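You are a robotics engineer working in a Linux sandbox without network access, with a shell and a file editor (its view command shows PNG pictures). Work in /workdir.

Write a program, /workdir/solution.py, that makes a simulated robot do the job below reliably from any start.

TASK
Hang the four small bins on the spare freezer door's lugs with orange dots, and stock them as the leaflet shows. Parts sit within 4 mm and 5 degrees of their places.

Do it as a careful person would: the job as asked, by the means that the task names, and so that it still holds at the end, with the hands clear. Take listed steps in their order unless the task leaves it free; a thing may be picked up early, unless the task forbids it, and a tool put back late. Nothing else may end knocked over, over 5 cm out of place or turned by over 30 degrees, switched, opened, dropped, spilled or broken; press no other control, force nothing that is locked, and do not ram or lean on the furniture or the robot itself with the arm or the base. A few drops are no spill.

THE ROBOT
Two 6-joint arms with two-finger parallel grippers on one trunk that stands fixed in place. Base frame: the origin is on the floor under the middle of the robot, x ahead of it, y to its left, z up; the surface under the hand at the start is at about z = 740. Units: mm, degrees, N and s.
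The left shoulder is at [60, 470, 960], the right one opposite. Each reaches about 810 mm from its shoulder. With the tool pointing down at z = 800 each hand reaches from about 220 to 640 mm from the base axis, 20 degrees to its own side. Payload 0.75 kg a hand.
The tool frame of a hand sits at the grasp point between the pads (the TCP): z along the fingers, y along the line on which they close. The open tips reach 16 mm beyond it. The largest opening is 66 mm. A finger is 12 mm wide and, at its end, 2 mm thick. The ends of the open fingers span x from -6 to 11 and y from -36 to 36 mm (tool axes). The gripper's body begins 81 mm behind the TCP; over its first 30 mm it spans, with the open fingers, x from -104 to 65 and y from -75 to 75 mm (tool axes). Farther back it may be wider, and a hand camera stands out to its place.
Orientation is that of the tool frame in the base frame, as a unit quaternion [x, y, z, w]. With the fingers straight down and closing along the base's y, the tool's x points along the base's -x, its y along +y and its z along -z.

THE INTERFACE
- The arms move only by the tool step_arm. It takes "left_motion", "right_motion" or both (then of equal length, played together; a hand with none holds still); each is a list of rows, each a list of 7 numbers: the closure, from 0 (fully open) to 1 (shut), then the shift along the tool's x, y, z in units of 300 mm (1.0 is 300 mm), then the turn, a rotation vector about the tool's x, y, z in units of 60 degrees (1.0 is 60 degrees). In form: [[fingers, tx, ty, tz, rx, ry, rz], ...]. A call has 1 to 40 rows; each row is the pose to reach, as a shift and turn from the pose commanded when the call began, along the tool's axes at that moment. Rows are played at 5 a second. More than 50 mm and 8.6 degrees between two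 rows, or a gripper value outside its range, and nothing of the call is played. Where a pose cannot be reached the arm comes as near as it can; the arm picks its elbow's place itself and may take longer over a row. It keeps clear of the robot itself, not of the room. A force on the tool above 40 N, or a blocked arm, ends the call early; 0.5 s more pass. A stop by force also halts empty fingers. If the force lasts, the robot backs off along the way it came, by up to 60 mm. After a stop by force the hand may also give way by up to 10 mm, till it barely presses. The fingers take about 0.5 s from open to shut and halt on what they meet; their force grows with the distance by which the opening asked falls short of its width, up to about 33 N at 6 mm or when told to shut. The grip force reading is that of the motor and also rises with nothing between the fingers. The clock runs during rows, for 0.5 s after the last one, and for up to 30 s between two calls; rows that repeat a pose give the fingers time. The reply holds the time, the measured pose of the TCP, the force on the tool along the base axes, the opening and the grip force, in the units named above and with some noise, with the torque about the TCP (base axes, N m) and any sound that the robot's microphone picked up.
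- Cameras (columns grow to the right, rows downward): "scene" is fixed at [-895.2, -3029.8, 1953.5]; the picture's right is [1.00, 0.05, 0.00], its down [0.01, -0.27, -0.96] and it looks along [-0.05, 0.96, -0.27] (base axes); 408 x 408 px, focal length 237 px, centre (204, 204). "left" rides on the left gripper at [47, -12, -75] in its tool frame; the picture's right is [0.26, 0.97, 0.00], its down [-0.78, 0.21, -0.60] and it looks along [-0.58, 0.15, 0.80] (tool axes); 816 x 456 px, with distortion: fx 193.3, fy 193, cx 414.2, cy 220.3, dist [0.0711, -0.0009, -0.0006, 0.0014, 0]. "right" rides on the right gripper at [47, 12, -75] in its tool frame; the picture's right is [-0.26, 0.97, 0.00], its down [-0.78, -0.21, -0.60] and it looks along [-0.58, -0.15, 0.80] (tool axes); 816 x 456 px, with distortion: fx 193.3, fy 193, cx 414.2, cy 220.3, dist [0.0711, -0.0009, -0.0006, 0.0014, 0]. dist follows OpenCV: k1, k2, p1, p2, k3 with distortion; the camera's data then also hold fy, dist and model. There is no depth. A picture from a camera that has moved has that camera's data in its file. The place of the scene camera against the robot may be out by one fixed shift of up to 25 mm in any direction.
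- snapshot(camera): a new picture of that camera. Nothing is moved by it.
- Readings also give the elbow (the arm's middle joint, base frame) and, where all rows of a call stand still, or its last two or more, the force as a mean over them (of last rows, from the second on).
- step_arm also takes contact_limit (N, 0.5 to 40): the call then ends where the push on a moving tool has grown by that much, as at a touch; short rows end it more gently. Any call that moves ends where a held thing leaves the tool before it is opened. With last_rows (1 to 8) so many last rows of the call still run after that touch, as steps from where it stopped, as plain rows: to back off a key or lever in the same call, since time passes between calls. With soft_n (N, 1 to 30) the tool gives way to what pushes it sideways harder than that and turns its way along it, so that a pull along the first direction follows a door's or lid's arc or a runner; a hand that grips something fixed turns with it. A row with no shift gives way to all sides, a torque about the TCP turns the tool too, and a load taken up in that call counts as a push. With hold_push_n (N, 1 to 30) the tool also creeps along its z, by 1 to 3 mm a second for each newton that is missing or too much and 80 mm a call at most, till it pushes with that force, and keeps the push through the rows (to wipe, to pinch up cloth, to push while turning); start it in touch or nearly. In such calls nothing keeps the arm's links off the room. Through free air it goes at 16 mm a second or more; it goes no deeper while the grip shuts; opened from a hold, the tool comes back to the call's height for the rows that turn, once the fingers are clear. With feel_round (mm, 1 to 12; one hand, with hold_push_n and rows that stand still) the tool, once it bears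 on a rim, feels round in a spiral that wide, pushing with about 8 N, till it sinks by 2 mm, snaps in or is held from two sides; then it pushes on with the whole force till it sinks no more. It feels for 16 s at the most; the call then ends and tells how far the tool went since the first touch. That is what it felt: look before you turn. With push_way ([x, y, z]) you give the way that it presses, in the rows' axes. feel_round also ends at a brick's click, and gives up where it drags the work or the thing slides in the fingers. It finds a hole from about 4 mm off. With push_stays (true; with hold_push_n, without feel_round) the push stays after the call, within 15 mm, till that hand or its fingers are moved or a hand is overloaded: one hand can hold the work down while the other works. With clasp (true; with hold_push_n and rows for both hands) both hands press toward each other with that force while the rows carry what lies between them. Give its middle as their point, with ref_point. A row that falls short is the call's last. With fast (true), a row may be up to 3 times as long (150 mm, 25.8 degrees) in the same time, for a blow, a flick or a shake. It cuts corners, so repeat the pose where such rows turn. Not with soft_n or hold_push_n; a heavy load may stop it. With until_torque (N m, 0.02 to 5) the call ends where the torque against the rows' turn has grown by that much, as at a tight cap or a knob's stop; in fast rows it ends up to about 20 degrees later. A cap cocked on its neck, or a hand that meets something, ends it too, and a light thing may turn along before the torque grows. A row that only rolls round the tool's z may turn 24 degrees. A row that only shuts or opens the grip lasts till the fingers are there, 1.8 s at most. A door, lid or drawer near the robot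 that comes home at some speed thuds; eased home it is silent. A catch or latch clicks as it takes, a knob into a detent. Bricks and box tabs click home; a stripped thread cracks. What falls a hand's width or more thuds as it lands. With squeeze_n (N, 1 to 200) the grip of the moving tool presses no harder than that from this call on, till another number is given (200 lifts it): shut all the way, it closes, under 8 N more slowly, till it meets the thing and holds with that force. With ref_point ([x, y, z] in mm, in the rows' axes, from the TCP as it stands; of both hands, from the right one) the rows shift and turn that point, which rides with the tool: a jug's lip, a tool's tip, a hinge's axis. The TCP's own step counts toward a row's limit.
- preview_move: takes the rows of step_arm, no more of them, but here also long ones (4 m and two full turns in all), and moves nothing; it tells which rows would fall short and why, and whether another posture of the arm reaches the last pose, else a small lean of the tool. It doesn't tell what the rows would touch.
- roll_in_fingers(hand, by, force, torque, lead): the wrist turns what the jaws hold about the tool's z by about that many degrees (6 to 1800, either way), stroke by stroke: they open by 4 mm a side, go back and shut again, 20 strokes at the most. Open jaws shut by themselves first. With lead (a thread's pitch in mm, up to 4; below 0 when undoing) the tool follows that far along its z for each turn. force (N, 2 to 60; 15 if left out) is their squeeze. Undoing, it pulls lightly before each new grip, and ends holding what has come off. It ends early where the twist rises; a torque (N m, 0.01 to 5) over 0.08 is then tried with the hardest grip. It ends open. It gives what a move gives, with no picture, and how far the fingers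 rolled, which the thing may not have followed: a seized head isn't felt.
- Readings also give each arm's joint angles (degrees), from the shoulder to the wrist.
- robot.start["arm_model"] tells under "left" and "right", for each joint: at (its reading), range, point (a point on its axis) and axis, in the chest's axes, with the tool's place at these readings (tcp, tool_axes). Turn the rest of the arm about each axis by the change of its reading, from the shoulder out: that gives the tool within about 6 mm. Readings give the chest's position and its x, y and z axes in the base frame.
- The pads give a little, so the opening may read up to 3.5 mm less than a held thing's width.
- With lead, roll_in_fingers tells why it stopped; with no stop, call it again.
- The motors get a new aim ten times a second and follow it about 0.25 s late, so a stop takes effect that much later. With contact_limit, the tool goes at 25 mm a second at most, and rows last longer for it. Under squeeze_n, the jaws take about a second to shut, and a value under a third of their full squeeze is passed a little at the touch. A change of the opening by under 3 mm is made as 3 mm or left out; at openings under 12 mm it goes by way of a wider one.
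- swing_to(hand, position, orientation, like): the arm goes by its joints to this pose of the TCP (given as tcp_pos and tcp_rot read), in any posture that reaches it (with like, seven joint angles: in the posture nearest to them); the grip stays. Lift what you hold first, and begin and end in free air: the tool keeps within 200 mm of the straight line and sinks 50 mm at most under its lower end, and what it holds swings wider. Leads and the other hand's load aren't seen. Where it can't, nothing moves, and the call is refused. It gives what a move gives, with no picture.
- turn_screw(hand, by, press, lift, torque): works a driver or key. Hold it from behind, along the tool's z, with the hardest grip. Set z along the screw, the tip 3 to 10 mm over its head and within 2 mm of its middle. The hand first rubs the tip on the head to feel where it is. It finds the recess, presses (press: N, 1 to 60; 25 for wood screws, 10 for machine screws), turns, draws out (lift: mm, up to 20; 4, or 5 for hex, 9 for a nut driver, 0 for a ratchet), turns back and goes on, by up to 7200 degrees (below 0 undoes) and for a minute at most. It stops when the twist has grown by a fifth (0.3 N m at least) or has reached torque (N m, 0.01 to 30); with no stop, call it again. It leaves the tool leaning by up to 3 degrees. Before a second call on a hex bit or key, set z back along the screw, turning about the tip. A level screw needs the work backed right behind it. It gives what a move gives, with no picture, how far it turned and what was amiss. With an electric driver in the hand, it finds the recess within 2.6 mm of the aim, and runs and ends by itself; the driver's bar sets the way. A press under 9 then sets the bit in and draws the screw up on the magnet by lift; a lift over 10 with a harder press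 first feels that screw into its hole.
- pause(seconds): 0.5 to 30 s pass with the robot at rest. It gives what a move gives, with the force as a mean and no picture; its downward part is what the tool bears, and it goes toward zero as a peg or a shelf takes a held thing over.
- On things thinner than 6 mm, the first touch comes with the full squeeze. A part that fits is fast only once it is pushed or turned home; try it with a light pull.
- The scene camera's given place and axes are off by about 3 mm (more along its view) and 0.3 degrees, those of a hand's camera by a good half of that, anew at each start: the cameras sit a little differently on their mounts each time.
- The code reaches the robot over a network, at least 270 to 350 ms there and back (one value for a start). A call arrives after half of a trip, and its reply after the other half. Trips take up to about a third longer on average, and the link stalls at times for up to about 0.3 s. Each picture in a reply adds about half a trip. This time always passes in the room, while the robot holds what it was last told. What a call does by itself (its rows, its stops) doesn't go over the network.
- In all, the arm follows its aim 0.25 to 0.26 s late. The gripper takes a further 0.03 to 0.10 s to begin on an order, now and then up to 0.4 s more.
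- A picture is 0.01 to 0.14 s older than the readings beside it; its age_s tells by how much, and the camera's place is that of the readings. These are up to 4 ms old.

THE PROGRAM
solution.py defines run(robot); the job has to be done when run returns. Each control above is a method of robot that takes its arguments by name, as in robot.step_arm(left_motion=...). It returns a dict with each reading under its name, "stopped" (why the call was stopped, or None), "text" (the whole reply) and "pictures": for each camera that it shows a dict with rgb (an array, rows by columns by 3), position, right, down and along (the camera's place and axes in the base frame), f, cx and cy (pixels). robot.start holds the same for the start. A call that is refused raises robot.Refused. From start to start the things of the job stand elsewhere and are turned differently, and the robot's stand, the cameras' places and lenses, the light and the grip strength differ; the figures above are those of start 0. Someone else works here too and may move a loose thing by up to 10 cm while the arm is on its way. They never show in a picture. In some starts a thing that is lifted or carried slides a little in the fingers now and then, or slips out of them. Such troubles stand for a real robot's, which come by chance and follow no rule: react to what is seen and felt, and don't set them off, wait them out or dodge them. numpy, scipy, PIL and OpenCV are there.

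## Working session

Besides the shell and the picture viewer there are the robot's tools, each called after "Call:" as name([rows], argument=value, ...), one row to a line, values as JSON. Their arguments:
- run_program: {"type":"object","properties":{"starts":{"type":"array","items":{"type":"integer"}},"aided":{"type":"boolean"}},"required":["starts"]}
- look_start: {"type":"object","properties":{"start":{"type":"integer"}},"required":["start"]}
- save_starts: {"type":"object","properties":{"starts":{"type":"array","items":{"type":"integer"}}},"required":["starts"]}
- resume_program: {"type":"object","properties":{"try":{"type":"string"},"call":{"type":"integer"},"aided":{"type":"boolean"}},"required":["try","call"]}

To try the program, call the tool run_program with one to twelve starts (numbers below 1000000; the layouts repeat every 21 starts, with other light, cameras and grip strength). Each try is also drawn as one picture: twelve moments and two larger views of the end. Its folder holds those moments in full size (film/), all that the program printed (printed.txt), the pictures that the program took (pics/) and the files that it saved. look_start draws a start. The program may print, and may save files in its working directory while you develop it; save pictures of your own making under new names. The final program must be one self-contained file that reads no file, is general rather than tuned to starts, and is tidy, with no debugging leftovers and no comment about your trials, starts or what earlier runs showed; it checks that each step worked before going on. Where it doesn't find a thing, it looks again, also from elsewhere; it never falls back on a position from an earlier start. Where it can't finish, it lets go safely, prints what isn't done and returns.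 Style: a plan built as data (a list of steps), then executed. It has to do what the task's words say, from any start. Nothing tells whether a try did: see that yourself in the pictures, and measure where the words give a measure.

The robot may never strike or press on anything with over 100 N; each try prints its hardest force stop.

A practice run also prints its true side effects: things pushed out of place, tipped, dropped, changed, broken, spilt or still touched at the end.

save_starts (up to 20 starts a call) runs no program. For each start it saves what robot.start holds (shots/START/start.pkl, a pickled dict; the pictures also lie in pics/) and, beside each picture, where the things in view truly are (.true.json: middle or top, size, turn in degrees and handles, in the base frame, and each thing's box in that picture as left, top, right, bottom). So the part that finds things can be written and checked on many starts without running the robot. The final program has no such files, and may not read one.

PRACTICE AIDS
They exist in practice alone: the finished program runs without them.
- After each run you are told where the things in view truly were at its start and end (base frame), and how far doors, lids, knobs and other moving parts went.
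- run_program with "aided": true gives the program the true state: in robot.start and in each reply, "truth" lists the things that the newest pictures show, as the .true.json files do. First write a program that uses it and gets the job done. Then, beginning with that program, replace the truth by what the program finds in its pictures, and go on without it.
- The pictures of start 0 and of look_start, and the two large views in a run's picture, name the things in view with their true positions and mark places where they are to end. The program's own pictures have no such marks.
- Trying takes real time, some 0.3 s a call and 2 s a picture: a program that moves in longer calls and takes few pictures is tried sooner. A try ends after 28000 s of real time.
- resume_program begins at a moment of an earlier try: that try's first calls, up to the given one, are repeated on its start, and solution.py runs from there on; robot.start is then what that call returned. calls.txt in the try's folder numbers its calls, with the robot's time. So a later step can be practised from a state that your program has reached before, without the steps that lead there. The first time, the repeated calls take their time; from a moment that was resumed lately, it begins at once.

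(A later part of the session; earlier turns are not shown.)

Call:
run_program(starts=[1,3,4,8,9,10], aided=true)

```text
start 1: the program ran to its end; ended at 1384 s after 549 calls; force stops 0; side effects: none; picture: runs/043_start1/film.png
truly, at the start (base frame, mm): small door bin middle [397.0, 451.0, 774.0], turned -90.0 degrees; small door bin middle [397.0, 239.0, 774.0], turned -90.0 degrees; small door bin middle [503.0, 451.0, 774.0], turned -90.0 degrees; small door bin middle [503.0, 239.0, 774.0], turned -90.0 degrees; peach nectar can middle [399.0, 35.0, 793.0], turned -110.0 degrees; peach nectar can middle [399.0, -49.0, 793.0], turned -85.0 degrees; peach nectar can middle [399.0, -133.0, 793.0], turned -60.0 degrees; lemon ice carton middle [399.0, -233.0, 790.0], turned -87.0 degrees; lemon ice carton middle [484.0, -243.0, 790.0], turned 25.0 degrees; freeze pop box middle [499.0, -35.0, 793.0], turned -88.0 degrees; blue t-shirt middle [490.0, -495.0, 779.0], its own corners (two of the hem, then the upper outer ends) [[409.0, -490.0, 746.0], [485.0, -472.0, 745.0], [506.0, -593.0, 745.0], [429.0, -422.0, 747.0]], the middle of its top edge [582.0, -548.0, 746.0], 17% lying open; white tub middle [481.0, -505.0, 777.0], turned -90.0 degrees; spare freezer door middle [685.0, 116.0, 981.0], turned -90.0 degrees
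truly, at the end (base frame, mm): small door bin middle [628.0, 222.0, 1002.0], turned -90.0 degrees; small door bin middle [627.0, 8.0, 867.0], turned -90.0 degrees; small door bin middle [628.0, 8.0, 1047.0], turned -90.0 degrees; small door bin middle [628.0, 221.0, 822.0], turned -90.0 degrees; peach nectar can middle [627.0, 279.0, 845.0], turned -65.0 degrees; peach nectar can middle [628.0, 223.0, 845.0], turned -43.0 degrees; peach nectar can middle [626.0, 165.0, 845.0], turned -38.0 degrees; lemon ice carton middle [627.0, -33.0, 887.0], turned -91.0 degrees; lemon ice carton middle [628.0, 53.0, 887.0], turned 89.0 degrees; freeze pop box middle [628.0, 223.0, 1025.0], turned -89.0 degrees; blue t-shirt middle [490.0, -495.0, 779.0], its own corners (two of the hem, then the upper outer ends) [[409.0, -490.0, 746.0], [485.0, -472.0, 745.0], [506.0, -593.0, 745.0], [429.0, -422.0, 747.0]], the middle of its top edge [582.0, -548.0, 746.0], 17% lying open; white tub middle [481.0, -505.0, 777.0], turned -90.0 degrees; bin tray middle [451.0, 345.0, 747.0], turned -90.0 degrees
truly, parts that move: white pizza box left side turns from 90 (shut) to 0 (open) degrees: 0 at the start, 0 to 0 on the way, 0 at the end

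start 3: the program ran to its end; ended at 1376 s after 557 calls; force stops 0; side effects: none; picture: runs/043_start3/film.png
truly, at the start (base frame, mm): small door bin middle [397.0, 451.0, 774.0], turned -90.0 degrees; small door bin middle [397.0, 239.0, 774.0], turned -90.0 degrees; small door bin middle [503.0, 451.0, 774.0], turned -90.0 degrees; small door bin middle [503.0, 239.0, 774.0], turned -90.0 degrees; peach nectar can middle [416.0, 29.0, 793.0], turned 111.0 degrees; peach nectar can middle [391.0, -63.0, 793.0], turned -84.0 degrees; peach nectar can middle [376.0, -161.0, 793.0], turned -92.0 degrees; lemon ice carton middle [395.0, -247.0, 790.0], turned -86.0 degrees; lemon ice carton middle [488.0, -201.0, 790.0], turned 5.0 degrees; freeze pop box middle [491.0, -46.0, 793.0], turned -87.0 degrees; blue t-shirt middle [490.0, -495.0, 779.0], its own corners (two of the hem, then the upper outer ends) [[409.0, -490.0, 746.0], [485.0, -472.0, 745.0], [506.0, -593.0, 745.0], [429.0, -422.0, 747.0]], the middle of its top edge [582.0, -548.0, 746.0], 17% lying open; white tub middle [481.0, -505.0, 777.0], turned -90.0 degrees
truly, at the end (base frame, mm): small door bin middle [627.0, 221.0, 1002.0], turned -90.0 degrees; small door bin middle [627.0, 7.0, 867.0], turned -90.0 degrees; small door bin middle [627.0, 7.0, 1047.0], turned -90.0 degrees; small door bin middle [627.0, 222.0, 822.0], turned -90.0 degrees; peach nectar can middle [627.0, 278.0, 845.0], turned 149.0 degrees; peach nectar can middle [629.0, 222.0, 845.0], turned -18.0 degrees; peach nectar can middle [629.0, 165.0, 845.0], turned -74.0 degrees; lemon ice carton middle [628.0, -34.0, 887.0], turned -90.0 degrees; lemon ice carton middle [628.0, 52.0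, 887.0], turned 91.0 degrees; freeze pop box middle [628.0, 222.0, 1025.0], turned -90.0 degrees; blue t-shirt middle [490.0, -495.0, 779.0], its own corners (two of the hem, then the upper outer ends) [[409.0, -490.0, 746.0], [485.0, -472.0, 745.0], [506.0, -593.0, 745.0], [429.0, -422.0, 747.0]], the middle of its top edge [582.0, -548.0, 746.0], 17% lying open; white tub middle [481.0, -505.0, 777.0], turned -90.0 degrees; bin tray middle [451.0, 345.0, 747.0], turned -90.0 degrees
truly, parts that move: white pizza box left side turns from 90 (shut) to 0 (open) degrees: 0 at the start, 0 to 0 on the way, 0 at the end

start 4: the program ran to its end; ended at 1005 s after 409 calls; force stops 0; side effects: none; picture: runs/043_start4/film.png
truly, at the start (base frame, mm): small door bin middle [397.0, 451.0, 774.0], turned -90.0 degrees; small door bin middle [397.0, 239.0, 774.0], turned -90.0 degrees; small door bin middle [503.0, 451.0, 774.0], turned -90.0 degrees; small door bin middle [503.0, 239.0, 774.0], turned -90.0 degrees; peach nectar can middle [399.0, 35.0, 793.0], turned -110.0 degrees; peach nectar can middle [399.0, -49.0, 793.0], turned -85.0 degrees; peach nectar can middle [426.0, -127.0, 793.0], turned 5.0 degrees; lemon ice carton middle [399.0, -233.0, 790.0], turned -87.0 degrees; lemon ice carton middle [611.0, -202.0, 786.0], turned -120.0 degrees; freeze pop box middle [499.0, -35.0, 793.0], turned -88.0 degrees; blue t-shirt middle [490.0, -495.0, 779.0], its own corners (two of the hem, then the upper outer ends) [[409.0, -490.0, 746.0], [485.0, -472.0, 745.0], [506.0, -593.0, 745.0], [429.0, -422.0, 747.0]], the middle of its top edge [582.0, -548.0, 746.0], 17% lying open; white tub middle [481.0, -505.0, 777.0],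 turned -90.0 degrees
truly, at the end (base frame, mm): small door bin middle [627.0, 8.0, 867.0], turned -90.0 degrees; lemon ice carton middle [626.0, 52.0, 887.0], turned -90.0 degrees; lemon ice carton middle [624.0, -29.0, 887.0], turned -92.0 degrees; freeze pop box middle [499.0, -35.0, 793.0], turned -88.0 degrees; blue t-shirt middle [490.0, -495.0, 779.0], its own corners (two of the hem, then the upper outer ends) [[409.0, -490.0, 746.0], [485.0, -472.0, 745.0], [506.0, -593.0, 745.0], [429.0, -422.0, 747.0]], the middle of its top edge [582.0, -548.0, 746.0], 17% lying open; white tub middle [481.0, -505.0, 777.0], turned -90.0 degrees; bin tray middle [451.0, 345.0, 747.0], turned -90.0 degrees
truly, parts that move: white pizza box left side turns from 90 (shut) to 0 (open) degrees: 0 at the start, 0 to 0 on the way, 0 at the end

start 8: the program ran to its end; ended at 1478 s after 598 calls; force stops 0; side effects: none; picture: runs/043_start8/film.png
truly, at the start (base frame, mm): small door bin middle [387.0, 423.0, 774.0], turned -89.0 degrees; small door bin middle [392.0, 211.0, 774.0], turned -89.0 degrees; small door bin middle [493.0, 426.0, 774.0], turned -89.0 degrees; small door bin middle [498.0, 214.0, 774.0], turned -89.0 degrees; peach nectar can middle [399.0, 35.0, 793.0], turned -110.0 degrees; peach nectar can middle [399.0, -49.0, 793.0], turned -85.0 degrees; peach nectar can middle [399.0, -133.0, 793.0], turned -60.0 degrees; lemon ice carton middle [399.0, -233.0, 790.0], turned -87.0 degrees; lemon ice carton middle [499.0, -209.0, 790.0], turned -92.0 degrees; freeze pop box middle [499.0, -35.0, 793.0], turned -88.0 degrees; blue t-shirt middle [490.0, -495.0, 779.0], its own corners (two of the hem, then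 the upper outer ends) [[409.0, -490.0, 746.0], [485.0, -472.0, 745.0], [506.0, -593.0, 745.0], [429.0, -422.0, 747.0]], the middle of its top edge [582.0, -548.0, 746.0], 17% lying open; white tub middle [481.0, -505.0, 777.0], turned -90.0 degrees
truly, at the end (base frame, mm): small door bin middle [628.0, 222.0, 1002.0], turned -90.0 degrees; small door bin middle [628.0, 8.0, 867.0], turned -90.0 degrees; small door bin middle [628.0, 8.0, 1047.0], turned -90.0 degrees; small door bin middle [628.0, 222.0, 822.0], turned -90.0 degrees; peach nectar can middle [630.0, 279.0, 845.0], turned -70.0 degrees; peach nectar can middle [629.0, 223.0, 845.0], turned -43.0 degrees; peach nectar can middle [629.0, 165.0, 845.0], turned -34.0 degrees; lemon ice carton middle [629.0, -32.0, 887.0], turned -91.0 degrees; lemon ice carton middle [627.0, 51.0, 887.0], turned -90.0 degrees; freeze pop box middle [630.0, 221.0, 1025.0], turned -89.0 degrees; blue t-shirt middle [490.0, -495.0, 779.0], its own corners (two of the hem, then the upper outer ends) [[409.0, -490.0, 746.0], [485.0, -472.0, 745.0], [506.0, -593.0, 745.0], [429.0, -422.0, 747.0]], the middle of its top edge [582.0, -548.0, 746.0], 17% lying open; white tub middle [481.0, -505.0, 777.0], turned -90.0 degrees; bin tray middle [444.0, 319.0, 747.0], turned -89.0 degrees

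start 9: the program ran to its end; ended at 1368 s after 553 calls; force stops 0; side effects: none; picture: runs/043_start9/film.png
truly, at the start (base frame, mm): small door bin middle [397.0, 451.0, 774.0], turned -90.0 degrees; small door bin middle [397.0, 239.0, 774.0], turned -90.0 degrees; small door bin middle [503.0, 451.0, 774.0], turned -90.0 degrees; small door bin middle [503.0, 239.0, 774.0], turned -90.0 degrees; peach nectar can middle [397.0, 40.0, 793.0], turned -112.0 degrees; peach nectar can middle [394.0, -44.0, 793.0], turned -87.0 degrees; peach nectar can middle [406.0, -126.0, 793.0], turned -159.0 degrees; lemon ice carton middle [388.0, -228.0, 790.0], turned -89.0 degrees; lemon ice carton middle [488.0, -207.0, 790.0], turned -94.0 degrees; freeze pop box middle [495.0, -33.0, 793.0], turned -90.0 degrees; blue t-shirt middle [490.0, -495.0, 779.0], its own corners (two of the hem, then the upper outer ends) [[409.0, -490.0, 746.0], [485.0, -472.0, 745.0], [506.0, -593.0, 745.0], [429.0, -422.0, 747.0]], the middle of its top edge [582.0, -548.0, 746.0], 17% lying open; white tub middle [481.0, -505.0, 777.0], turned -90.0 degrees
truly, at the end (base frame, mm): small door bin middle [628.0, 222.0, 1002.0], turned -90.0 degrees; small door bin middle [628.0, 8.0, 867.0], turned -90.0 degrees; small door bin middle [628.0, 8.0, 1047.0], turned -90.0 degrees; small door bin middle [628.0, 222.0, 822.0], turned -90.0 degrees; peach nectar can middle [628.0, 280.0, 845.0], turned -79.0 degrees; peach nectar can middle [628.0, 223.0, 845.0], turned -34.0 degrees; peach nectar can middle [626.0, 166.0, 845.0], turned -134.0 degrees; lemon ice carton middle [629.0, -32.0, 887.0], turned -91.0 degrees; lemon ice carton middle [628.0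, 50.0, 887.0], turned -90.0 degrees; freeze pop box middle [627.0, 223.0, 1025.0], turned -89.0 degrees; blue t-shirt middle [490.0, -495.0, 779.0], its own corners (two of the hem, then the upper outer ends) [[409.0, -490.0, 746.0], [485.0, -472.0, 745.0], [506.0, -593.0, 745.0], [429.0, -422.0, 747.0]], the middle of its top edge [582.0, -548.0, 746.0], 17% lying open; white tub middle [481.0, -505.0, 777.0], turned -90.0 degrees; bin tray middle [451.0, 345.0, 747.0], turned -90.0 degrees

start 10: the program ran to its end; ended at 3004 s after 1167 calls; force stops 0; side effects: freeze pops broken; picture: runs/043_start10/film.png
truly, at the start (base frame, mm): small door bin middle [397.0, 501.0, 774.0], turned -90.0 degrees; small door bin middle [397.0, 289.0, 774.0], turned -90.0 degrees; small door bin middle [503.0, 501.0, 774.0], turned -90.0 degrees; small door bin middle [503.0, 289.0, 774.0], turned -90.0 degrees; peach nectar can middle [399.0, 85.0, 793.0], turned -110.0 degrees; peach nectar can middle [399.0, 1.0, 793.0], turned -85.0 degrees; peach nectar can middle [522.0, -121.0, 793.0], turned 84.0 degrees; lemon ice carton middle [399.0, -183.0, 790.0], turned -87.0 degrees; lemon ice carton middle [393.0, -264.0, 786.0], turned -4.0 degrees; freeze pop box middle [499.0, 15.0, 793.0], turned -88.0 degrees; blue t-shirt middle [490.0, -445.0, 779.0], its own corners (two of the hem, then the upper outer ends) [[409.0, -440.0, 746.0], [485.0, -422.0, 745.0], [506.0, -543.0, 745.0], [429.0, -372.0, 747.0]], the middle of its top edge [582.0, -498.0, 746.0], 17% lying open; white tub middle [481.0, -455.0, 777.0], turned -90.0 degrees
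truly, at the end (base frame, mm): small door bin middle [628.0, 273.0, 1002.0], turned -90.0 degrees; small door bin middle [628.0, 58.0, 1047.0], turned -90.0 degrees; small door bin middle [628.0, 272.0, 822.0], turned -90.0 degrees; peach nectar can middle [630.0, 274.0, 845.0], turned -93.0 degrees; peach nectar can middle [630.0, 330.0, 845.0], turned -57.0 degrees; peach nectar can middle [630.0, 216.0, 845.0], turned 123.0 degrees; lemon ice carton middle [628.0, 100.0, 887.0], turned -91.0 degrees; lemon ice carton middle [628.0, 15.0, 887.0], turned -89.0 degrees; freeze pop box middle [379.0, 182.0, 774.0], turned -107.0 degrees; blue t-shirt middle [490.0, -445.0, 779.0], its own corners (two of the hem, then the upper outer ends) [[409.0, -440.0, 746.0], [485.0, -422.0, 745.0], [506.0, -543.0, 745.0], [429.0, -372.0, 747.0]], the middle of its top edge [582.0, -498.0, 746.0], 17% lying open; white tub middle [481.0, -455.0, 777.0], turned -90.0 degrees; stock tray middle [451.0, -55.0, 747.0], turned -90.0 degrees; bin tray middle [448.0, 394.0, 747.0], turned -91.0 degrees
    ~~~~~~~~~^^^^^^^^^^^^^^^^^^^^^^^^^^^^^^^^^^^^^^^^^^
  File "solution.py", line 848, in send
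    reply = self.robot.step_arm(**{f"{self.hand}_motion": rows}, **options)
  File "solution.py", line 1813, in call
    if s.t>LIMIT: raise TimeoutError
                  ^^^^^^^^^^^^^^^^^^
TimeoutError
```

```bash
cd /workdir; cat src/i_job.py
```

```text
from h_grasp import *

# --------------------------------------------------------------------- job

# Tool poses (x, y, z, heading, pitch, roll) that show the door's dots from many sides, and the table.
DOOR_LOOKS = {
    "left": [(380, 310, 970, 10, 25, 5), (390, 260, 1090, -55, 45, -85), (430, 240, 1110, -55, 30, -80),
             (450, 290, 990, -70, 30, -70), (440, 30, 1010, 5, 20, 50), (350, 30, 1040, -20, 20, 5),
             (300, 110, 1010, 0, 40, -15), (370, 120, 1090, 5, 70, 85), (500, 110, 960, 10, 60, 20)],
    "right": [(380, -120, 1030, 20, 30, 15), (320, -70, 980, -10, 25, -5), (400, 0, 1090, 25, 40, 35),
              (360, 100, 1080, 45, 40, 15), (460, -20, 1010, 45, 40, -25), (430, 10, 1090, 50, 30, 70),
              (400, -60, 1080, 55, 20, 60), (440, -120, 1030, 85, 25, 80), (420, -200, 1000, 60, 55, 90)]}
TABLE_LOOKS = {
    "left": [(330, 170, 1000, -20, 20, 0), (420, 370, 990, -45, 30, -10), (320, 390, 990, -20, 20, 0)],
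    "right": [(310, -30, 960, 20, 30, 0), (440, -150, 970, 55, 30, 20), (370, -170, 1040, 40, 20, 30),
              (280, -170, 1000, 40, 30, 15)]}
CLOSE_LOOKS = [(-85, 0, 25, 0, 45, 0), (-75, 55, 45, -30, 40, 0), (-75, -55, 45, 30, 40, 0)]    # from a thing's top
SIDESTEPS = [(0, 0, 0), (-20, 90, 30), (-20, -90, 30)]    # of all looks, while something is not found
PARKED = {"left": aim((300, 470, 1130), 0, 0), "right": aim((300, -470, 1130), 0, 0)}
FURNITURE = [block((330, 1000), (-900, 900), (690, TABLE + 14)), block((-200, 200), (-600, 600), (600, 850))]
UNSEEN = [block((590, 800), (-200, 450), (700, 1240)), block((300, 900), (-900, 1000), (700, TABLE + 135))]

# How far a thing may be from where it is thought to be: mm along and degrees about its own axes.
ON_TABLE = (6, 6, 0.7, 0.01, 0.01, 6)
ON_DOOR = (6, 5, 2, 0.7, 1.5, 5)
AT_FINGERS = (2, 2, 0.7, 0.3, 0.3, 2)
IN_HAND = {BIN: (1.5, 0.3, 1.2, 0.8, 4, 0.7), CAN: (2, 0.5, 3, 2, 5, 2),
           CARTON: (0.8, 1.5, 2, 3, 4, 1), BOX: (0.8, 1.5, 2, 3, 4, 1)}
ALLOWED = 4.0     # mm and degrees that a thing may be off its place
TOLERANCE = 2.4   # mm across the floor from which on goods are nudged nearer
PRESS = 8.0       # N beyond a thing's weight under which a fingertip drags it along
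NUDGES, TRIES = 8, 14    # at most, for one thing and for one step

Move = collections.namedtuple("Move", "value arm thing pose grasp")
NO_MOVE = Move(-np.inf, None, None, None, None)
DETOUR = {BIN: 8.5, CAN: 5, CARTON: 4, BOX: 4}    # mm of room that setting it down on the way must gain


class Job:
    """What is known of the table and the door, and the skills that change them."""

    def __init__(self, robot, plan):
        self.wanted = collections.Counter(step.shape for step in plan)
        self.troubles = (Trouble, robot.Refused)
        self.arms = [Arm(robot, hand) for hand in ("left", "right")]
        self.door, self.levels, self.things = None, None, []
        self.span, self.grounds = (np.inf, -np.inf), []
        self.sure = False    # whether all things are where they are thought to be

    # ---- the room

    def screens(self, but=None):
        """The solids that may hide a thing."""
        return ([solid.moved(self.door) for solid in DOOR_BODY]
                + [solid for thing in self.things if thing is not but and thing.shape is not BIN
                   for solid in thing.solids])

    def obstacles(self, arm, but=None):
        """The solids to keep off. Beyond the span of the job's things, clutter is assumed."""
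        if not self.things:
            return FURNITURE + UNSEEN
        clutter = [block((330, 1000), ys, (TABLE, TABLE + height)) for margin, height in ((17, 78), (45, 135))
                   for ys in ((-900, self.span[0] - margin), (self.span[1] + margin, 1000))]
        return (FURNITURE + clutter + [solid.moved(self.door) for solid in DOOR_BODY + DOOR_PARTS]
                + [solid for thing in self.things if thing not in (but, arm.held) for solid in thing.solids])

    def leave(self, arm, goal):
        """Take an empty hand to a pose high over the table."""
        solids = self.obstacles(arm)
        if arm.tool[2, 3] < TABLE + 180:
            arm.rise(solids + UNSEEN[1:])
        arm.travel(goal, solids)

    def take_turn(self, arm=None):
        """Park the arms but this one."""
        for other in self.arms:
            if other is not arm and norm(other.tool[:3, 3] - PARKED[other.hand][:3, 3]) > 40:
                self.leave(other, PARKED[other.hand])

    def tour(self, arm, looks, sidestep):
        """Pictures from those of the looks that are free."""
        self.take_turn(arm)
        arm.grip(0)
        views = []
        for look in looks:
            goal = aim(np.add(look[:3], sidestep), *look[3:])
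            joints = arm.calibration.joints(goal)
            if joint_room(joints) > 0 and arm.clearance(joints, self.obstacles(arm), arm.skin()) > 12:
                self.leave(arm, goal)
                views.append(arm.look())
        return views

    def calibrate(self, arm):
        """Find the door, calibrate an arm on it, and return the pictures taken."""
        views = []
        for sidestep in SIDESTEPS:
            views += self.tour(arm, DOOR_LOOKS[arm.hand] + TABLE_LOOKS[arm.hand], sidestep)
            with contextlib.suppress(Trouble):
                self.door, self.levels = arm.calibration.settle(views, self.door)
                return views
        raise Trouble(f"the {arm.hand} camera does not find the door's orange dots")

    def survey(self):
        self.find([view for arm in self.arms for view in self.calibrate(arm)])
        if not self.sure:
            self.review()
        self.note_grounds()

    def note_grounds(self):
        """Take the ground under and between the bins, and that of the goods, to be flat: its outline and height."""
        for shapes in [BIN], [CAN, CARTON, BOX]:
            things = [thing for thing in self.things if thing.shape in shapes]
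            height = np.median([thing.pose[2, 3] for thing in things] or TABLE)
            points = [apply(thing.pose, thing.shape.skin) * [1, 1, 0] + z * UP
                      for thing in things if abs(thing.pose[2, 3] - height) < 2 for z in (TABLE - 9, TABLE + 120)]
            self.grounds += [(Solid(np.vstack(points)), height)] if points else []

    def find(self, views):
        """Find the loose things anew in the pictures."""
        before, self.things = self.things, [thing for thing in self.things if thing.step]
        for shape, count in (self.wanted - collections.Counter(thing.shape for thing in self.things)).items():
            poses = [thing.pose for thing in before if thing.shape is shape and not thing.step]
            poses = [pose for pose in poses if pose[2, 3] < TABLE + 8]
            poses += guesses(shape, views, self.screens(), count + 5)
            fits = [Fit(shape, pose, best_views(views, apply(pose, shape.coat[:, :3]), self.screens()),
                        (8, 8, 3, 0.01, 0.01, 8), self.screens()) for pose in poses]
            for fit in sorted(fits, key=lambda fit: -fit.edges * fit.colour):
                others = [solid for thing in self.things for solid in thing.solids]
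                inner = apply(fit.pose, shape.skin - 1.5 * unit(shape.skin - shape.middle[:3, 3]))
                if count and fit.edges > 0.6 and least_gap(inner, others) > -0.7:
                    self.things.append(Thing(shape, fit.pose))
                    count -= 1
        for thing in self.things:
            ys = apply(thing.pose, thing.shape.skin)[:, 1]
            self.span = min(self.span[0], ys.min()), max(self.span[1], ys.max())
        self.sure = len(self.things) == self.wanted.total()

    def review(self):
        """Look over the table again, from more and more places until all things are found."""
        views = []
        for sidestep in SIDESTEPS:
            views += [view for arm in self.arms for view in self.tour(arm, TABLE_LOOKS[arm.hand], sidestep)]
            self.find(views)
            if self.sure:
                return
        self.sure = True

    def measure(self, arm, thing, spread, views=(), least=0.45):
        """Look at a thing from where the arm is, note its pose, and return how far that has changed."""
        views, shape, pivot = views or [arm.look()], thing.shape, None
        if thing is arm.held:
            thing.pose, shape = arm.tool @ arm.hold, shape.gripped
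            pivot = thing.pose @ shift(apply(inv(arm.hold), PADS))
        spread = np.multiply(spread, [1] * 5 + [bool(shape.symmetry) or 0.01])
        fit = Fit(shape, thing.pose, views, spread, self.screens(thing), pivot)
        if fit.edges < 0.6 or shape.apart(thing.pose, fit.pose) > 3:
            wider = Fit(shape, thing.pose, views, 2.5 * spread, self.screens(thing), pivot)
            fit = wider if wider.edges > fit.edges + 0.06 else fit
        if fit.edges < least:
            raise Trouble(f"the {shape.name} is not where it should be")
        change, thing.pose = shape.apart(thing.pose, fit.pose), fit.pose
        thing.seen = thing is not arm.held
        if thing is arm.held:
            arm.hold = inv(arm.tool) @ fit.pose
        return change

    def inspect(self, thing):
        """Look for a thing on the door from more and more sides. If it is not there, it is lost."""
        top, views = apply(thing.pose, thing.shape.size * UP), []
        for arm in sorted(self.arms, key=lambda arm: norm(arm.tool[:3, 3] - top)):
            views += self.tour(arm, CLOSE_LOOKS, top)
            with contextlib.suppress(Trouble):
                if views:
                    self.measure(arm, thing, ON_DOOR, views)
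                    return
        self.things.remove(thing)
        raise Trouble(f"the {thing.shape.name} is not on the door")

    # ---- choosing

    def best_way(self, arm, solids, hold, opening, ways):
        """The value of the roomiest way for a thing held so, and that way."""
        tools = np.array([way.poses[::-1] for way in ways]) @ inv(hold)
        value, index = arm.easiest(np.concatenate([tools, tools[:, :1] @ LEAVING], axis=1),
                                   np.array([way.cost for way in ways]), solids, opening, -3 if arm.held else 0)
        return value, None if index is None else ways[index]

    def endings(self, thing, grasps, ways):
        """The arms and grasps with which a thing can go one of the ways, best first."""
        found = []
        for arm in self.arms:
            solids = self.obstacles(arm, thing)
            for grasp in grasps[thing.shape]:
                value, way = self.best_way(arm, solids, inv(grasp.lifted), grasp.going, ways)
                if way:
                    found.append((value - grasp.cost, arm, grasp, way))
        return sorted(found, key=lambda ending: -ending[0])

    def best_move(self, thing, poses, endings, worth=-np.inf):
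        """The best move, if it beats that worth, that takes a thing from one of the poses to one of the endings."""
        best, poses = NO_MOVE, np.vstack([twins(thing.shape, pose) for pose in poses])
        solids = {arm: self.obstacles(arm, thing) for arm in self.arms}
        lift, least = (0, -0.5) if thing.step else (25, 2.5)
        for value, arm, grasp, way in endings:
            if value <= worth:
                break
            tools = poses @ grasp.pose
            swing = abs(arm.calibration.joints(tools) - arm.calibration.joints(way.poses[0] @ grasp.pose))
            ease, index = arm.easiest(np.stack([tools, tools @ BACK_OFF, shift(0, 0, lift) @ tools], axis=1),
                                      0.012 * np.nansum(swing, axis=1), solids[arm], grasp.coming, least)
            if value + 0.8 * (ease - AMPLE) > worth:
                worth = value + 0.8 * (ease - AMPLE)
                best = Move(worth, arm, thing, poses[index], grasp)
        return best

    def staging_poses(self, thing):
        """Free poses on the flat ground that things have stood on."""
        others = [solid for other in self.things if other is not thing for solid in other.solids]
        turns = turn("z", (0, -20, 20, -40, -60) if thing.shape.symmetry else (0,))
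        poses = []
        for ground, height in self.grounds:
            xs, ys, _ = map(np.arange, ground.corners.min(axis=0), ground.corners.max(axis=0), (14, 24, 1))
            poses += [pose for x, y in itertools.product(xs, ys) for pose in shift(x, y, height) @ turns
                      if ground.gap(apply(pose, thing.shape.skin)).max() < 3
                      and least_gap(apply(pose, thing.shape.skin), others, 13) > 12]
        return poses

    def choose(self, things, ways):
        """A move of one of the things toward its place, and the ways for that move.

        A thing that is awkward to take straight there is first set down where it is easier to take.
        """
        endings = self.endings(things[0], CARRYING, ways)
        best = max((self.best_move(thing, [thing.pose], endings) for thing in things), key=lambda move: move.value)
        worth, chosen, detour = best.value, ways, DETOUR[things[0].shape]
        for thing in things if endings and worth < endings[0][0] - detour else ():
            poses = self.staging_poses(thing)
            for _ in range(4):
                later = self.best_move(thing, poses, endings, worth + detour) if poses else NO_MOVE
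                if later is NO_MOVE:
                    break
                down = ways_down(thing.shape, later.pose)
                move = self.best_move(thing, [thing.pose], self.endings(thing, PASSING, down), worth)
                both = min(later.value - detour, move.value) - 0.1 * (AMPLE - move.value)
                if both > worth:
                    best, worth, chosen = move, both, down
                poses = [pose for pose in poses if thing.shape.apart(pose, later.pose) > 50]
        if best is NO_MOVE:
            raise Trouble(f"no arm can bring a {things[0].shape.name} to its place")
        return best, chosen

    # ---- handling

    def pick(self, move, lift):
        arm, thing, grasp = move.arm, move.thing, move.grasp
        self.take_turn(arm)
        thing.pose, arm.grasp = move.pose, grasp
        arm.grip(grasp.coming)
        arm.travel(thing.pose @ grasp.pose @ BACK_OFF, self.obstacles(arm))
        if self.measure(arm, thing, ON_DOOR if thing.step else ON_TABLE) > 8:
            raise Trouble(f"the {thing.shape.name} has moved")
        arm.settle(thing.pose @ grasp.pose @ BACK_OFF, tolerance=2)
        arm.glide(thing.pose @ grasp.pose)
        if thing.shape is not BIN:
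            with contextlib.suppress(Trouble):
                self.measure(arm, thing, AT_FINGERS)
        arm.settle(thing.pose @ grasp.pose, heights=0.7)
        arm.grip(0, thing.shape.squeeze, rows=7)
        if not arm.grips(thing.shape):
            raise Trouble(f"the fingers missed the {thing.shape.name}")
        if thing.shape is BIN:
            self.measure(arm, thing, AT_FINGERS)
        arm.held, arm.hold = thing, inv(arm.tool) @ thing.pose @ grasp.pose @ inv(grasp.lifted)
        if not thing.step:
            thing.home = thing.pose
        arm.load = -thing.shape.weight * UP
        arm.withdraw(shift(0, 0, lift) @ arm.tool, 6)
        self.measure(arm, thing, IN_HAND[thing.shape])

    def way_for(self, arm, ways):
        """The best of the ways for the thing as it now sits in the hand."""
        _, way = self.best_way(arm, self.obstacles(arm), arm.hold, arm.grasp.going, ways)
        if not way:
            raise Trouble(f"the {arm.held.shape.name} sits badly in the fingers")
        return way

    def carry(self, arm, ways):
        """Bring the held thing to the start of a way, and return that way."""
        arm.rise(self.obstacles(arm))
        for _ in range(3):
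            way = self.way_for(arm, ways)
            arm.travel(way.poses[0] @ inv(arm.hold), self.obstacles(arm))
            if self.measure(arm, arm.held, IN_HAND[arm.held.shape]) < 3:
                return way
        raise Trouble(f"the {arm.held.shape.name} keeps sliding in the fingers")

    def steer(self, arm, pose, tolerance=1.0, speed=8):
        """Bring the held thing to a pose."""
        goal = pose @ inv(arm.hold)
        arm.glide(goal, speed=speed)
        arm.settle(goal, arm.hold[:3, 3], tolerance)

    def set_down(self, arm, way):
        """Take fine aim just over the floor, where nothing holds the arm back, then lower the thing."""
        above = shift(0, 0, 6) @ way.poses[-1]
        for pose in way.poses[1:-1] + [above]:
            self.steer(arm, pose, 1.5)
        if arm.held.step:
            self.measure(arm, arm.held, IN_HAND[arm.held.shape])
            arm.settle(above @ inv(arm.hold), arm.hold[:3, 3], 0.9)
        goal = shift(0, 0, -0.5) @ way.poses[-1] @ inv(arm.hold)
        arm.glide(goal, speed=4, free=False)
        arm.settle(goal, arm.hold[:3, 3], 1.4, tries=2)
        self.let_go(arm, way.rest)

    def hang(self, arm, place):
        """Lead the bin in by the corner that is held, feel for the rib, push it home and lower it."""
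        side = np.sign(inv(arm.hold)[1, 3])

        def pose(near, far, across=0.0, height=RAISED):
            yaw = np.degrees(np.arctan2(side * (far - near), 176))
            return place @ shift((near + far) / 2 + 36, side * across, height) @ turn("z", yaw) @ shift(-36, 0, 0)

        def push(*poses):
            arm.glide(*(pose @ inv(arm.hold) for pose in poses), speed=5, free=False)
            if (inv(poses[-1]) @ arm.tool @ arm.hold)[0, 3] < -8:
                raise Trouble("the bin catches on the door")

        self.steer(arm, pose(-39, -50, -3))
        push(pose(-26, -38, -3), pose(-26, -38, 3))
        push(pose(-20, -20, 2))
        push(pose(-5, -5))
        self.measure(arm, arm.held, IN_HAND[BIN])
        self.steer(arm, pose(-3, -3))
        push(pose(1.5, 2.5))
        push(pose(1.5, 2.5, 0, -2))
        self.let_go(arm, place)

    def let_go(self, arm, rest):
        thing = arm.held
        arm.bear(0 * UP)
        wider = [opening for opening in arm.grasp.going + np.array([3, 6]) if opening <= FULL_OPENING
                 and arm.clearance(arm.joints, self.obstacles(arm), hand_skin(opening)) > 2]
        arm.grip(max(wider, default=arm.grasp.going), rows=5)
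        arm.held, thing.pose = None, rest
        arm.withdraw(arm.tool @ BACK_OFF, 8)
        self.check(arm, thing)

    def check(self, arm, thing):
        """See where a thing has come to rest, and its neighbours too."""
        views = [arm.look()]
        self.measure(arm, thing, ON_DOOR if thing.step else ON_TABLE, views)
        for other in self.things:
            if other is not thing and other.shape is thing.shape and norm((other.pose - thing.pose)[:3, 3]) < 100:
                with contextlib.suppress(Trouble):
                    self.measure(arm, other, AT_FINGERS, views, least=0.7)

    def clear_hands(self):
        """Back out of a trouble, and put what is held down on the table."""
        for arm in self.arms:
            if arm.held:
                arm.grip(0, arm.held.shape.squeeze, rows=7)
                arm.held.step = None
                arm.held = arm.held if arm.grips(arm.held.shape) else None
            arm.load = (-arm.held.shape.weight if arm.held else 0) * UP
            if arm.trail and not arm.held and arm.grasp:
                arm.grip(arm.grasp.going)
            arm.retrace()
            if arm.held:
                thing = arm.held
                arm.rise(self.obstacles(arm))
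                with contextlib.suppress(Trouble):
                    self.measure(arm, thing, IN_HAND[thing.shape])
                way = self.way_for(arm, [
                    way._replace(cost=0.01 * norm(pose[:3, 3] - thing.pose[:3, 3]) + 5 * (pose is thing.home))
                    for pose in [thing.home] + self.staging_poses(thing) for way in ways_down(thing.shape, pose)])
                arm.travel(way.poses[0] @ inv(arm.hold), self.obstacles(arm))
                self.set_down(arm, way)

    # ---- the steps

    def place_of(self, step):
        column = DOT_SIDES[step.column].mean()
        height = LUG_HEIGHTS[self.levels[step.column][step.level]] - HOOK_HEIGHT
        place = self.door @ shift(BIN_DEPTH, column, height)
        if step.shape is BIN:
            return place
        holder = min((thing.pose for thing in self.things if thing.shape is BIN),
                     key=lambda pose: norm(pose[:3, 3] - place[:3, 3]))
        return place @ shift(0, step.across + np.clip(0.6 * (inv(place) @ holder)[1, 3], -1.5, 1.5), FLOOR)

    def bring(self, step):
        """Take a loose thing to the step's place, or nearer to it."""
        if not self.sure:
            self.review()
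        place = self.place_of(step)
        ways = ways_in(step.shape, place)
        loose = [thing for thing in self.things if thing.shape is step.shape and not thing.step]
        if not loose:
            raise Trouble(f"no loose {step.shape.name} is in sight")
        move, chosen = self.choose(loose, ways)
        self.pick(move, 25)
        way = self.carry(move.arm, chosen)
        move.thing.step = step if chosen is ways else None
        if move.thing.step and step.shape is BIN:
            self.hang(move.arm, place)
        else:
            self.set_down(move.arm, way)

    def miss(self, thing):
        """The level shift that would bring a thing's middle to its place."""
        return ((self.place_of(thing.step) - thing.pose) @ thing.shape.middle)[:3, 3] * [1, 1, 0]

    def askew(self, thing):
        """The turn, in degrees, that would square a pack with its place."""
        return thing.shape.symmetry and (heading_of(inv(thing.pose) @ self.place_of(thing.step)) + 90) % 180 - 90

    def wants_nudge(self, thing):
        error = max(norm(self.miss(thing)), 0.75 * abs(self.askew(thing)))
        return thing.nudges < NUDGES and error > TOLERANCE + 0.2 * thing.nudges

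    def reach_for(self, thing, spot, touches, away, stroke):
        """Bring shut fingertips to a spot beside the middle of a thing's top; return the arm and its pose there."""
        def at_spot():
            return shift(apply(thing.pose, thing.shape.size * UP) + spot)

        tools, costs = map(np.array, zip(*touches))
        solids, touching = self.obstacles(self.arms[0]), at_spot() @ tools
        runs = np.stack([touching, shift(1.4 * norm(self.miss(thing)) * stroke) @ touching, shift(away) @ touching,
                         shift(away) @ touching @ BACK_OFF], axis=1)
        free = [least_gap(apply(run[-1], hand_skin(FULL_OPENING)), solids) > 4 for run in runs]
        _, index, arm = max(((*arm.easiest(runs[free], costs[free], self.obstacles(arm, thing), 0, 1), arm)
                             for arm in self.arms), key=lambda choice: choice[0])
        if index is None:
            raise Trouble(f"no fingertip reaches the {thing.shape.name}")
        self.take_turn(arm)
        arm.grasp = None
        arm.grip(0)
        arm.travel(runs[free][index, -1], solids)
        arm.grip(FULL_OPENING, rows=5)
        self.measure(arm, thing, ON_DOOR)
        goal, thing.seen = at_spot() @ tools[free][index], False
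        arm.grip(0, rows=5)
        arm.glide(shift(away) @ goal)
        arm.settle(shift(away) @ goal, TIPS, 1.2, heights=0.7)
        arm.glide(goal, speed=3, free=False)
        return arm, goal

    def shove(self, thing, way):
        """Push a thing along and square: inward low on its front, else with a slanting finger on its top's edge."""
        toward, reach = way, thing.shape.size[0] / 2
        if thing.shape.symmetry:
            axis = abs(way @ thing.pose[:3, :2]).argmax()
            toward = unit(thing.pose[:3, axis] * [1, 1, 0]) * np.sign(way @ thing.pose[:3, axis])
            reach = thing.shape.size[axis] / 2
        depth, away, stroke = 2.5, 7 * UP, 0.3 * toward - 0.25 * UP
        if toward[0] > 0.7:
            depth, away, stroke = thing.shape.size[2] - RIM[1] - 6, -6 * toward, 0.7 * toward
        arm, goal = self.reach_for(thing, -reach * toward, shoves(toward, depth), away, stroke)
        for _ in range(8):
            left, askew = self.miss(thing) @ toward, self.askew(thing)
            left = max(left, min(abs(askew) - 1, left + 2.5))
            if left < 1:
                break
            goal = shift(min(left, 4) * stroke) @ goal
            arm.glide(shift(np.clip(4 * askew, -9, 9) * np.cross(toward, UP)) @ goal, speed=3, free=False)
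            self.measure(arm, thing, AT_FINGERS)
            thing.seen = False
        return arm, away

    def drag(self, thing, way):
        """Draw a thing along under the fingertips."""
        arm, _ = self.reach_for(thing, -12 * way - UP, presses(), 7 * UP, way)
        move, press = self.miss(thing), PRESS + thing.shape.weight + min(thing.nudges, 4)
        if move @ way > 1.5:
            arm.draw(move + thing.slack * way, press, 0.2 * (press + thing.shape.weight))
            thing.pose = shift(0.7 * move) @ thing.pose
        return arm, 7 * UP

    def nudge(self, thing):
        """Move goods that stand off their place. Cartons are too low for the pads to reach their tops."""
        miss = self.miss(thing)
        way = unit(miss if norm(miss) > TOLERANCE else np.array([miss[0] + 1, 0, 0]))
        shoved = way[0] > 0.7 or thing.shape is CARTON or abs(self.askew(thing)) > 3
        thing.nudges += 1
        arm, away = (self.shove if shoved else self.drag)(thing, way)
        arm.glide(shift(1.4 * away) @ arm.tool, speed=4)
        arm.withdraw(arm.tool @ BACK_OFF, 10)
        arm.grip(FULL_OPENING, rows=5)
        self.check(arm, thing)
        thing.slack = np.clip(thing.slack + min(self.miss(thing) @ way, 2.5), 0, 5)

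    def rehang(self, thing):
        """Lift a bin that hangs badly off its lugs and hang it again, unless it is stocked."""
        place = self.place_of(thing.step)
        if any(other is not thing and norm(other.pose[:3, 3] - place[:3, 3]) < 80 for other in self.things):
            return False
        move = self.best_move(thing, [thing.pose], self.endings(thing, UNHOOKING, [Way([place], place, 0)]))
        if move is not NO_MOVE:
            self.pick(move, RAISED + place[2, 3] - thing.pose[2, 3])
            self.hang(move.arm, place)
        return move is not NO_MOVE

    def error(self, step):
        """How far the step's thing was seen from its place, in mm or degrees; and that thing."""
        for thing in self.things:
            if thing.step is step:
                place = self.place_of(step)
                if step.shape is BIN:    # the ribs leave it no play to speak of
                    place = place @ shift(0, np.clip((inv(place) @ thing.pose)[1, 3], -4, 4), 0)
                return step.shape.apart(thing.pose, place), thing
        return np.inf, None

    def perform(self, step):
        """Work on a step until a look shows that it is done."""
        for _ in range(TRIES):
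            try:
                self.clear_hands()
                error, thing = self.error(step)
                if not thing:
                    self.bring(step)
                elif not thing.seen:
                    self.inspect(thing)
                elif step.shape is BIN:
                    if error < ALLOWED or not self.rehang(thing):
                        break
                elif self.wants_nudge(thing):
                    self.nudge(thing)
                else:
                    break
            except self.troubles as trouble:
                print(f"To {step.words}: {trouble}.")
                self.sure = False
        if self.error(step)[0] > ALLOWED + 2:
            raise Trouble(f"could not {step.words}")

    def finish(self):
        """Leave both hands empty, open and clear."""
        with contextlib.suppress(*self.troubles):
            self.clear_hands()
        for arm in self.arms:
            if not arm.held:
                with contextlib.suppress(*self.troubles):
                    self.leave(arm, PARKED[arm.hand])
                    arm.grip(FULL_OPENING)


LEFT, RIGHT = LOWER, UPPER = 0, 1
Step = collections.namedtuple("Step", "words shape column level across")
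PLAN = [
    Step("hang the lower left bin", BIN, LEFT, LOWER, 0),
    Step("hang the lower right bin", BIN, RIGHT, LOWER, 0),
    Step("stand the left can in the lower left bin", CAN, LEFT, LOWER, 56.5),
    Step("stand the middle can in the lower left bin", CAN, LEFT, LOWER, 0),
    Step("stand the right can in the lower left bin", CAN, LEFT, LOWER, -56.5),
    Step("stand the left carton in the lower right bin", CARTON, RIGHT, LOWER, 42),
    Step("stand the right carton in the lower right bin", CARTON, RIGHT, LOWER, -42),
    Step("hang the upper left bin", BIN, LEFT, UPPER, 0),
    Step("hang the upper right bin", BIN, RIGHT, UPPER, 0),
    Step("stand the box in the upper left bin", BOX, LEFT, UPPER, 0),
]


def run(robot):
    job = Job(robot, PLAN)
    try:
        job.survey()
        for count, step in enumerate(PLAN):
            job.perform(step)
            for earlier in PLAN[:count]:
                job.perform(earlier)
    except job.troubles as trouble:
        print(f"Giving up: {trouble}.")
    job.finish()
    undone = [step.words for step in PLAN if job.error(step)[0] > ALLOWED]
    print("Not done: " + "; ".join(undone) + "." if undone else "All bins are hung and stocked.")
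```

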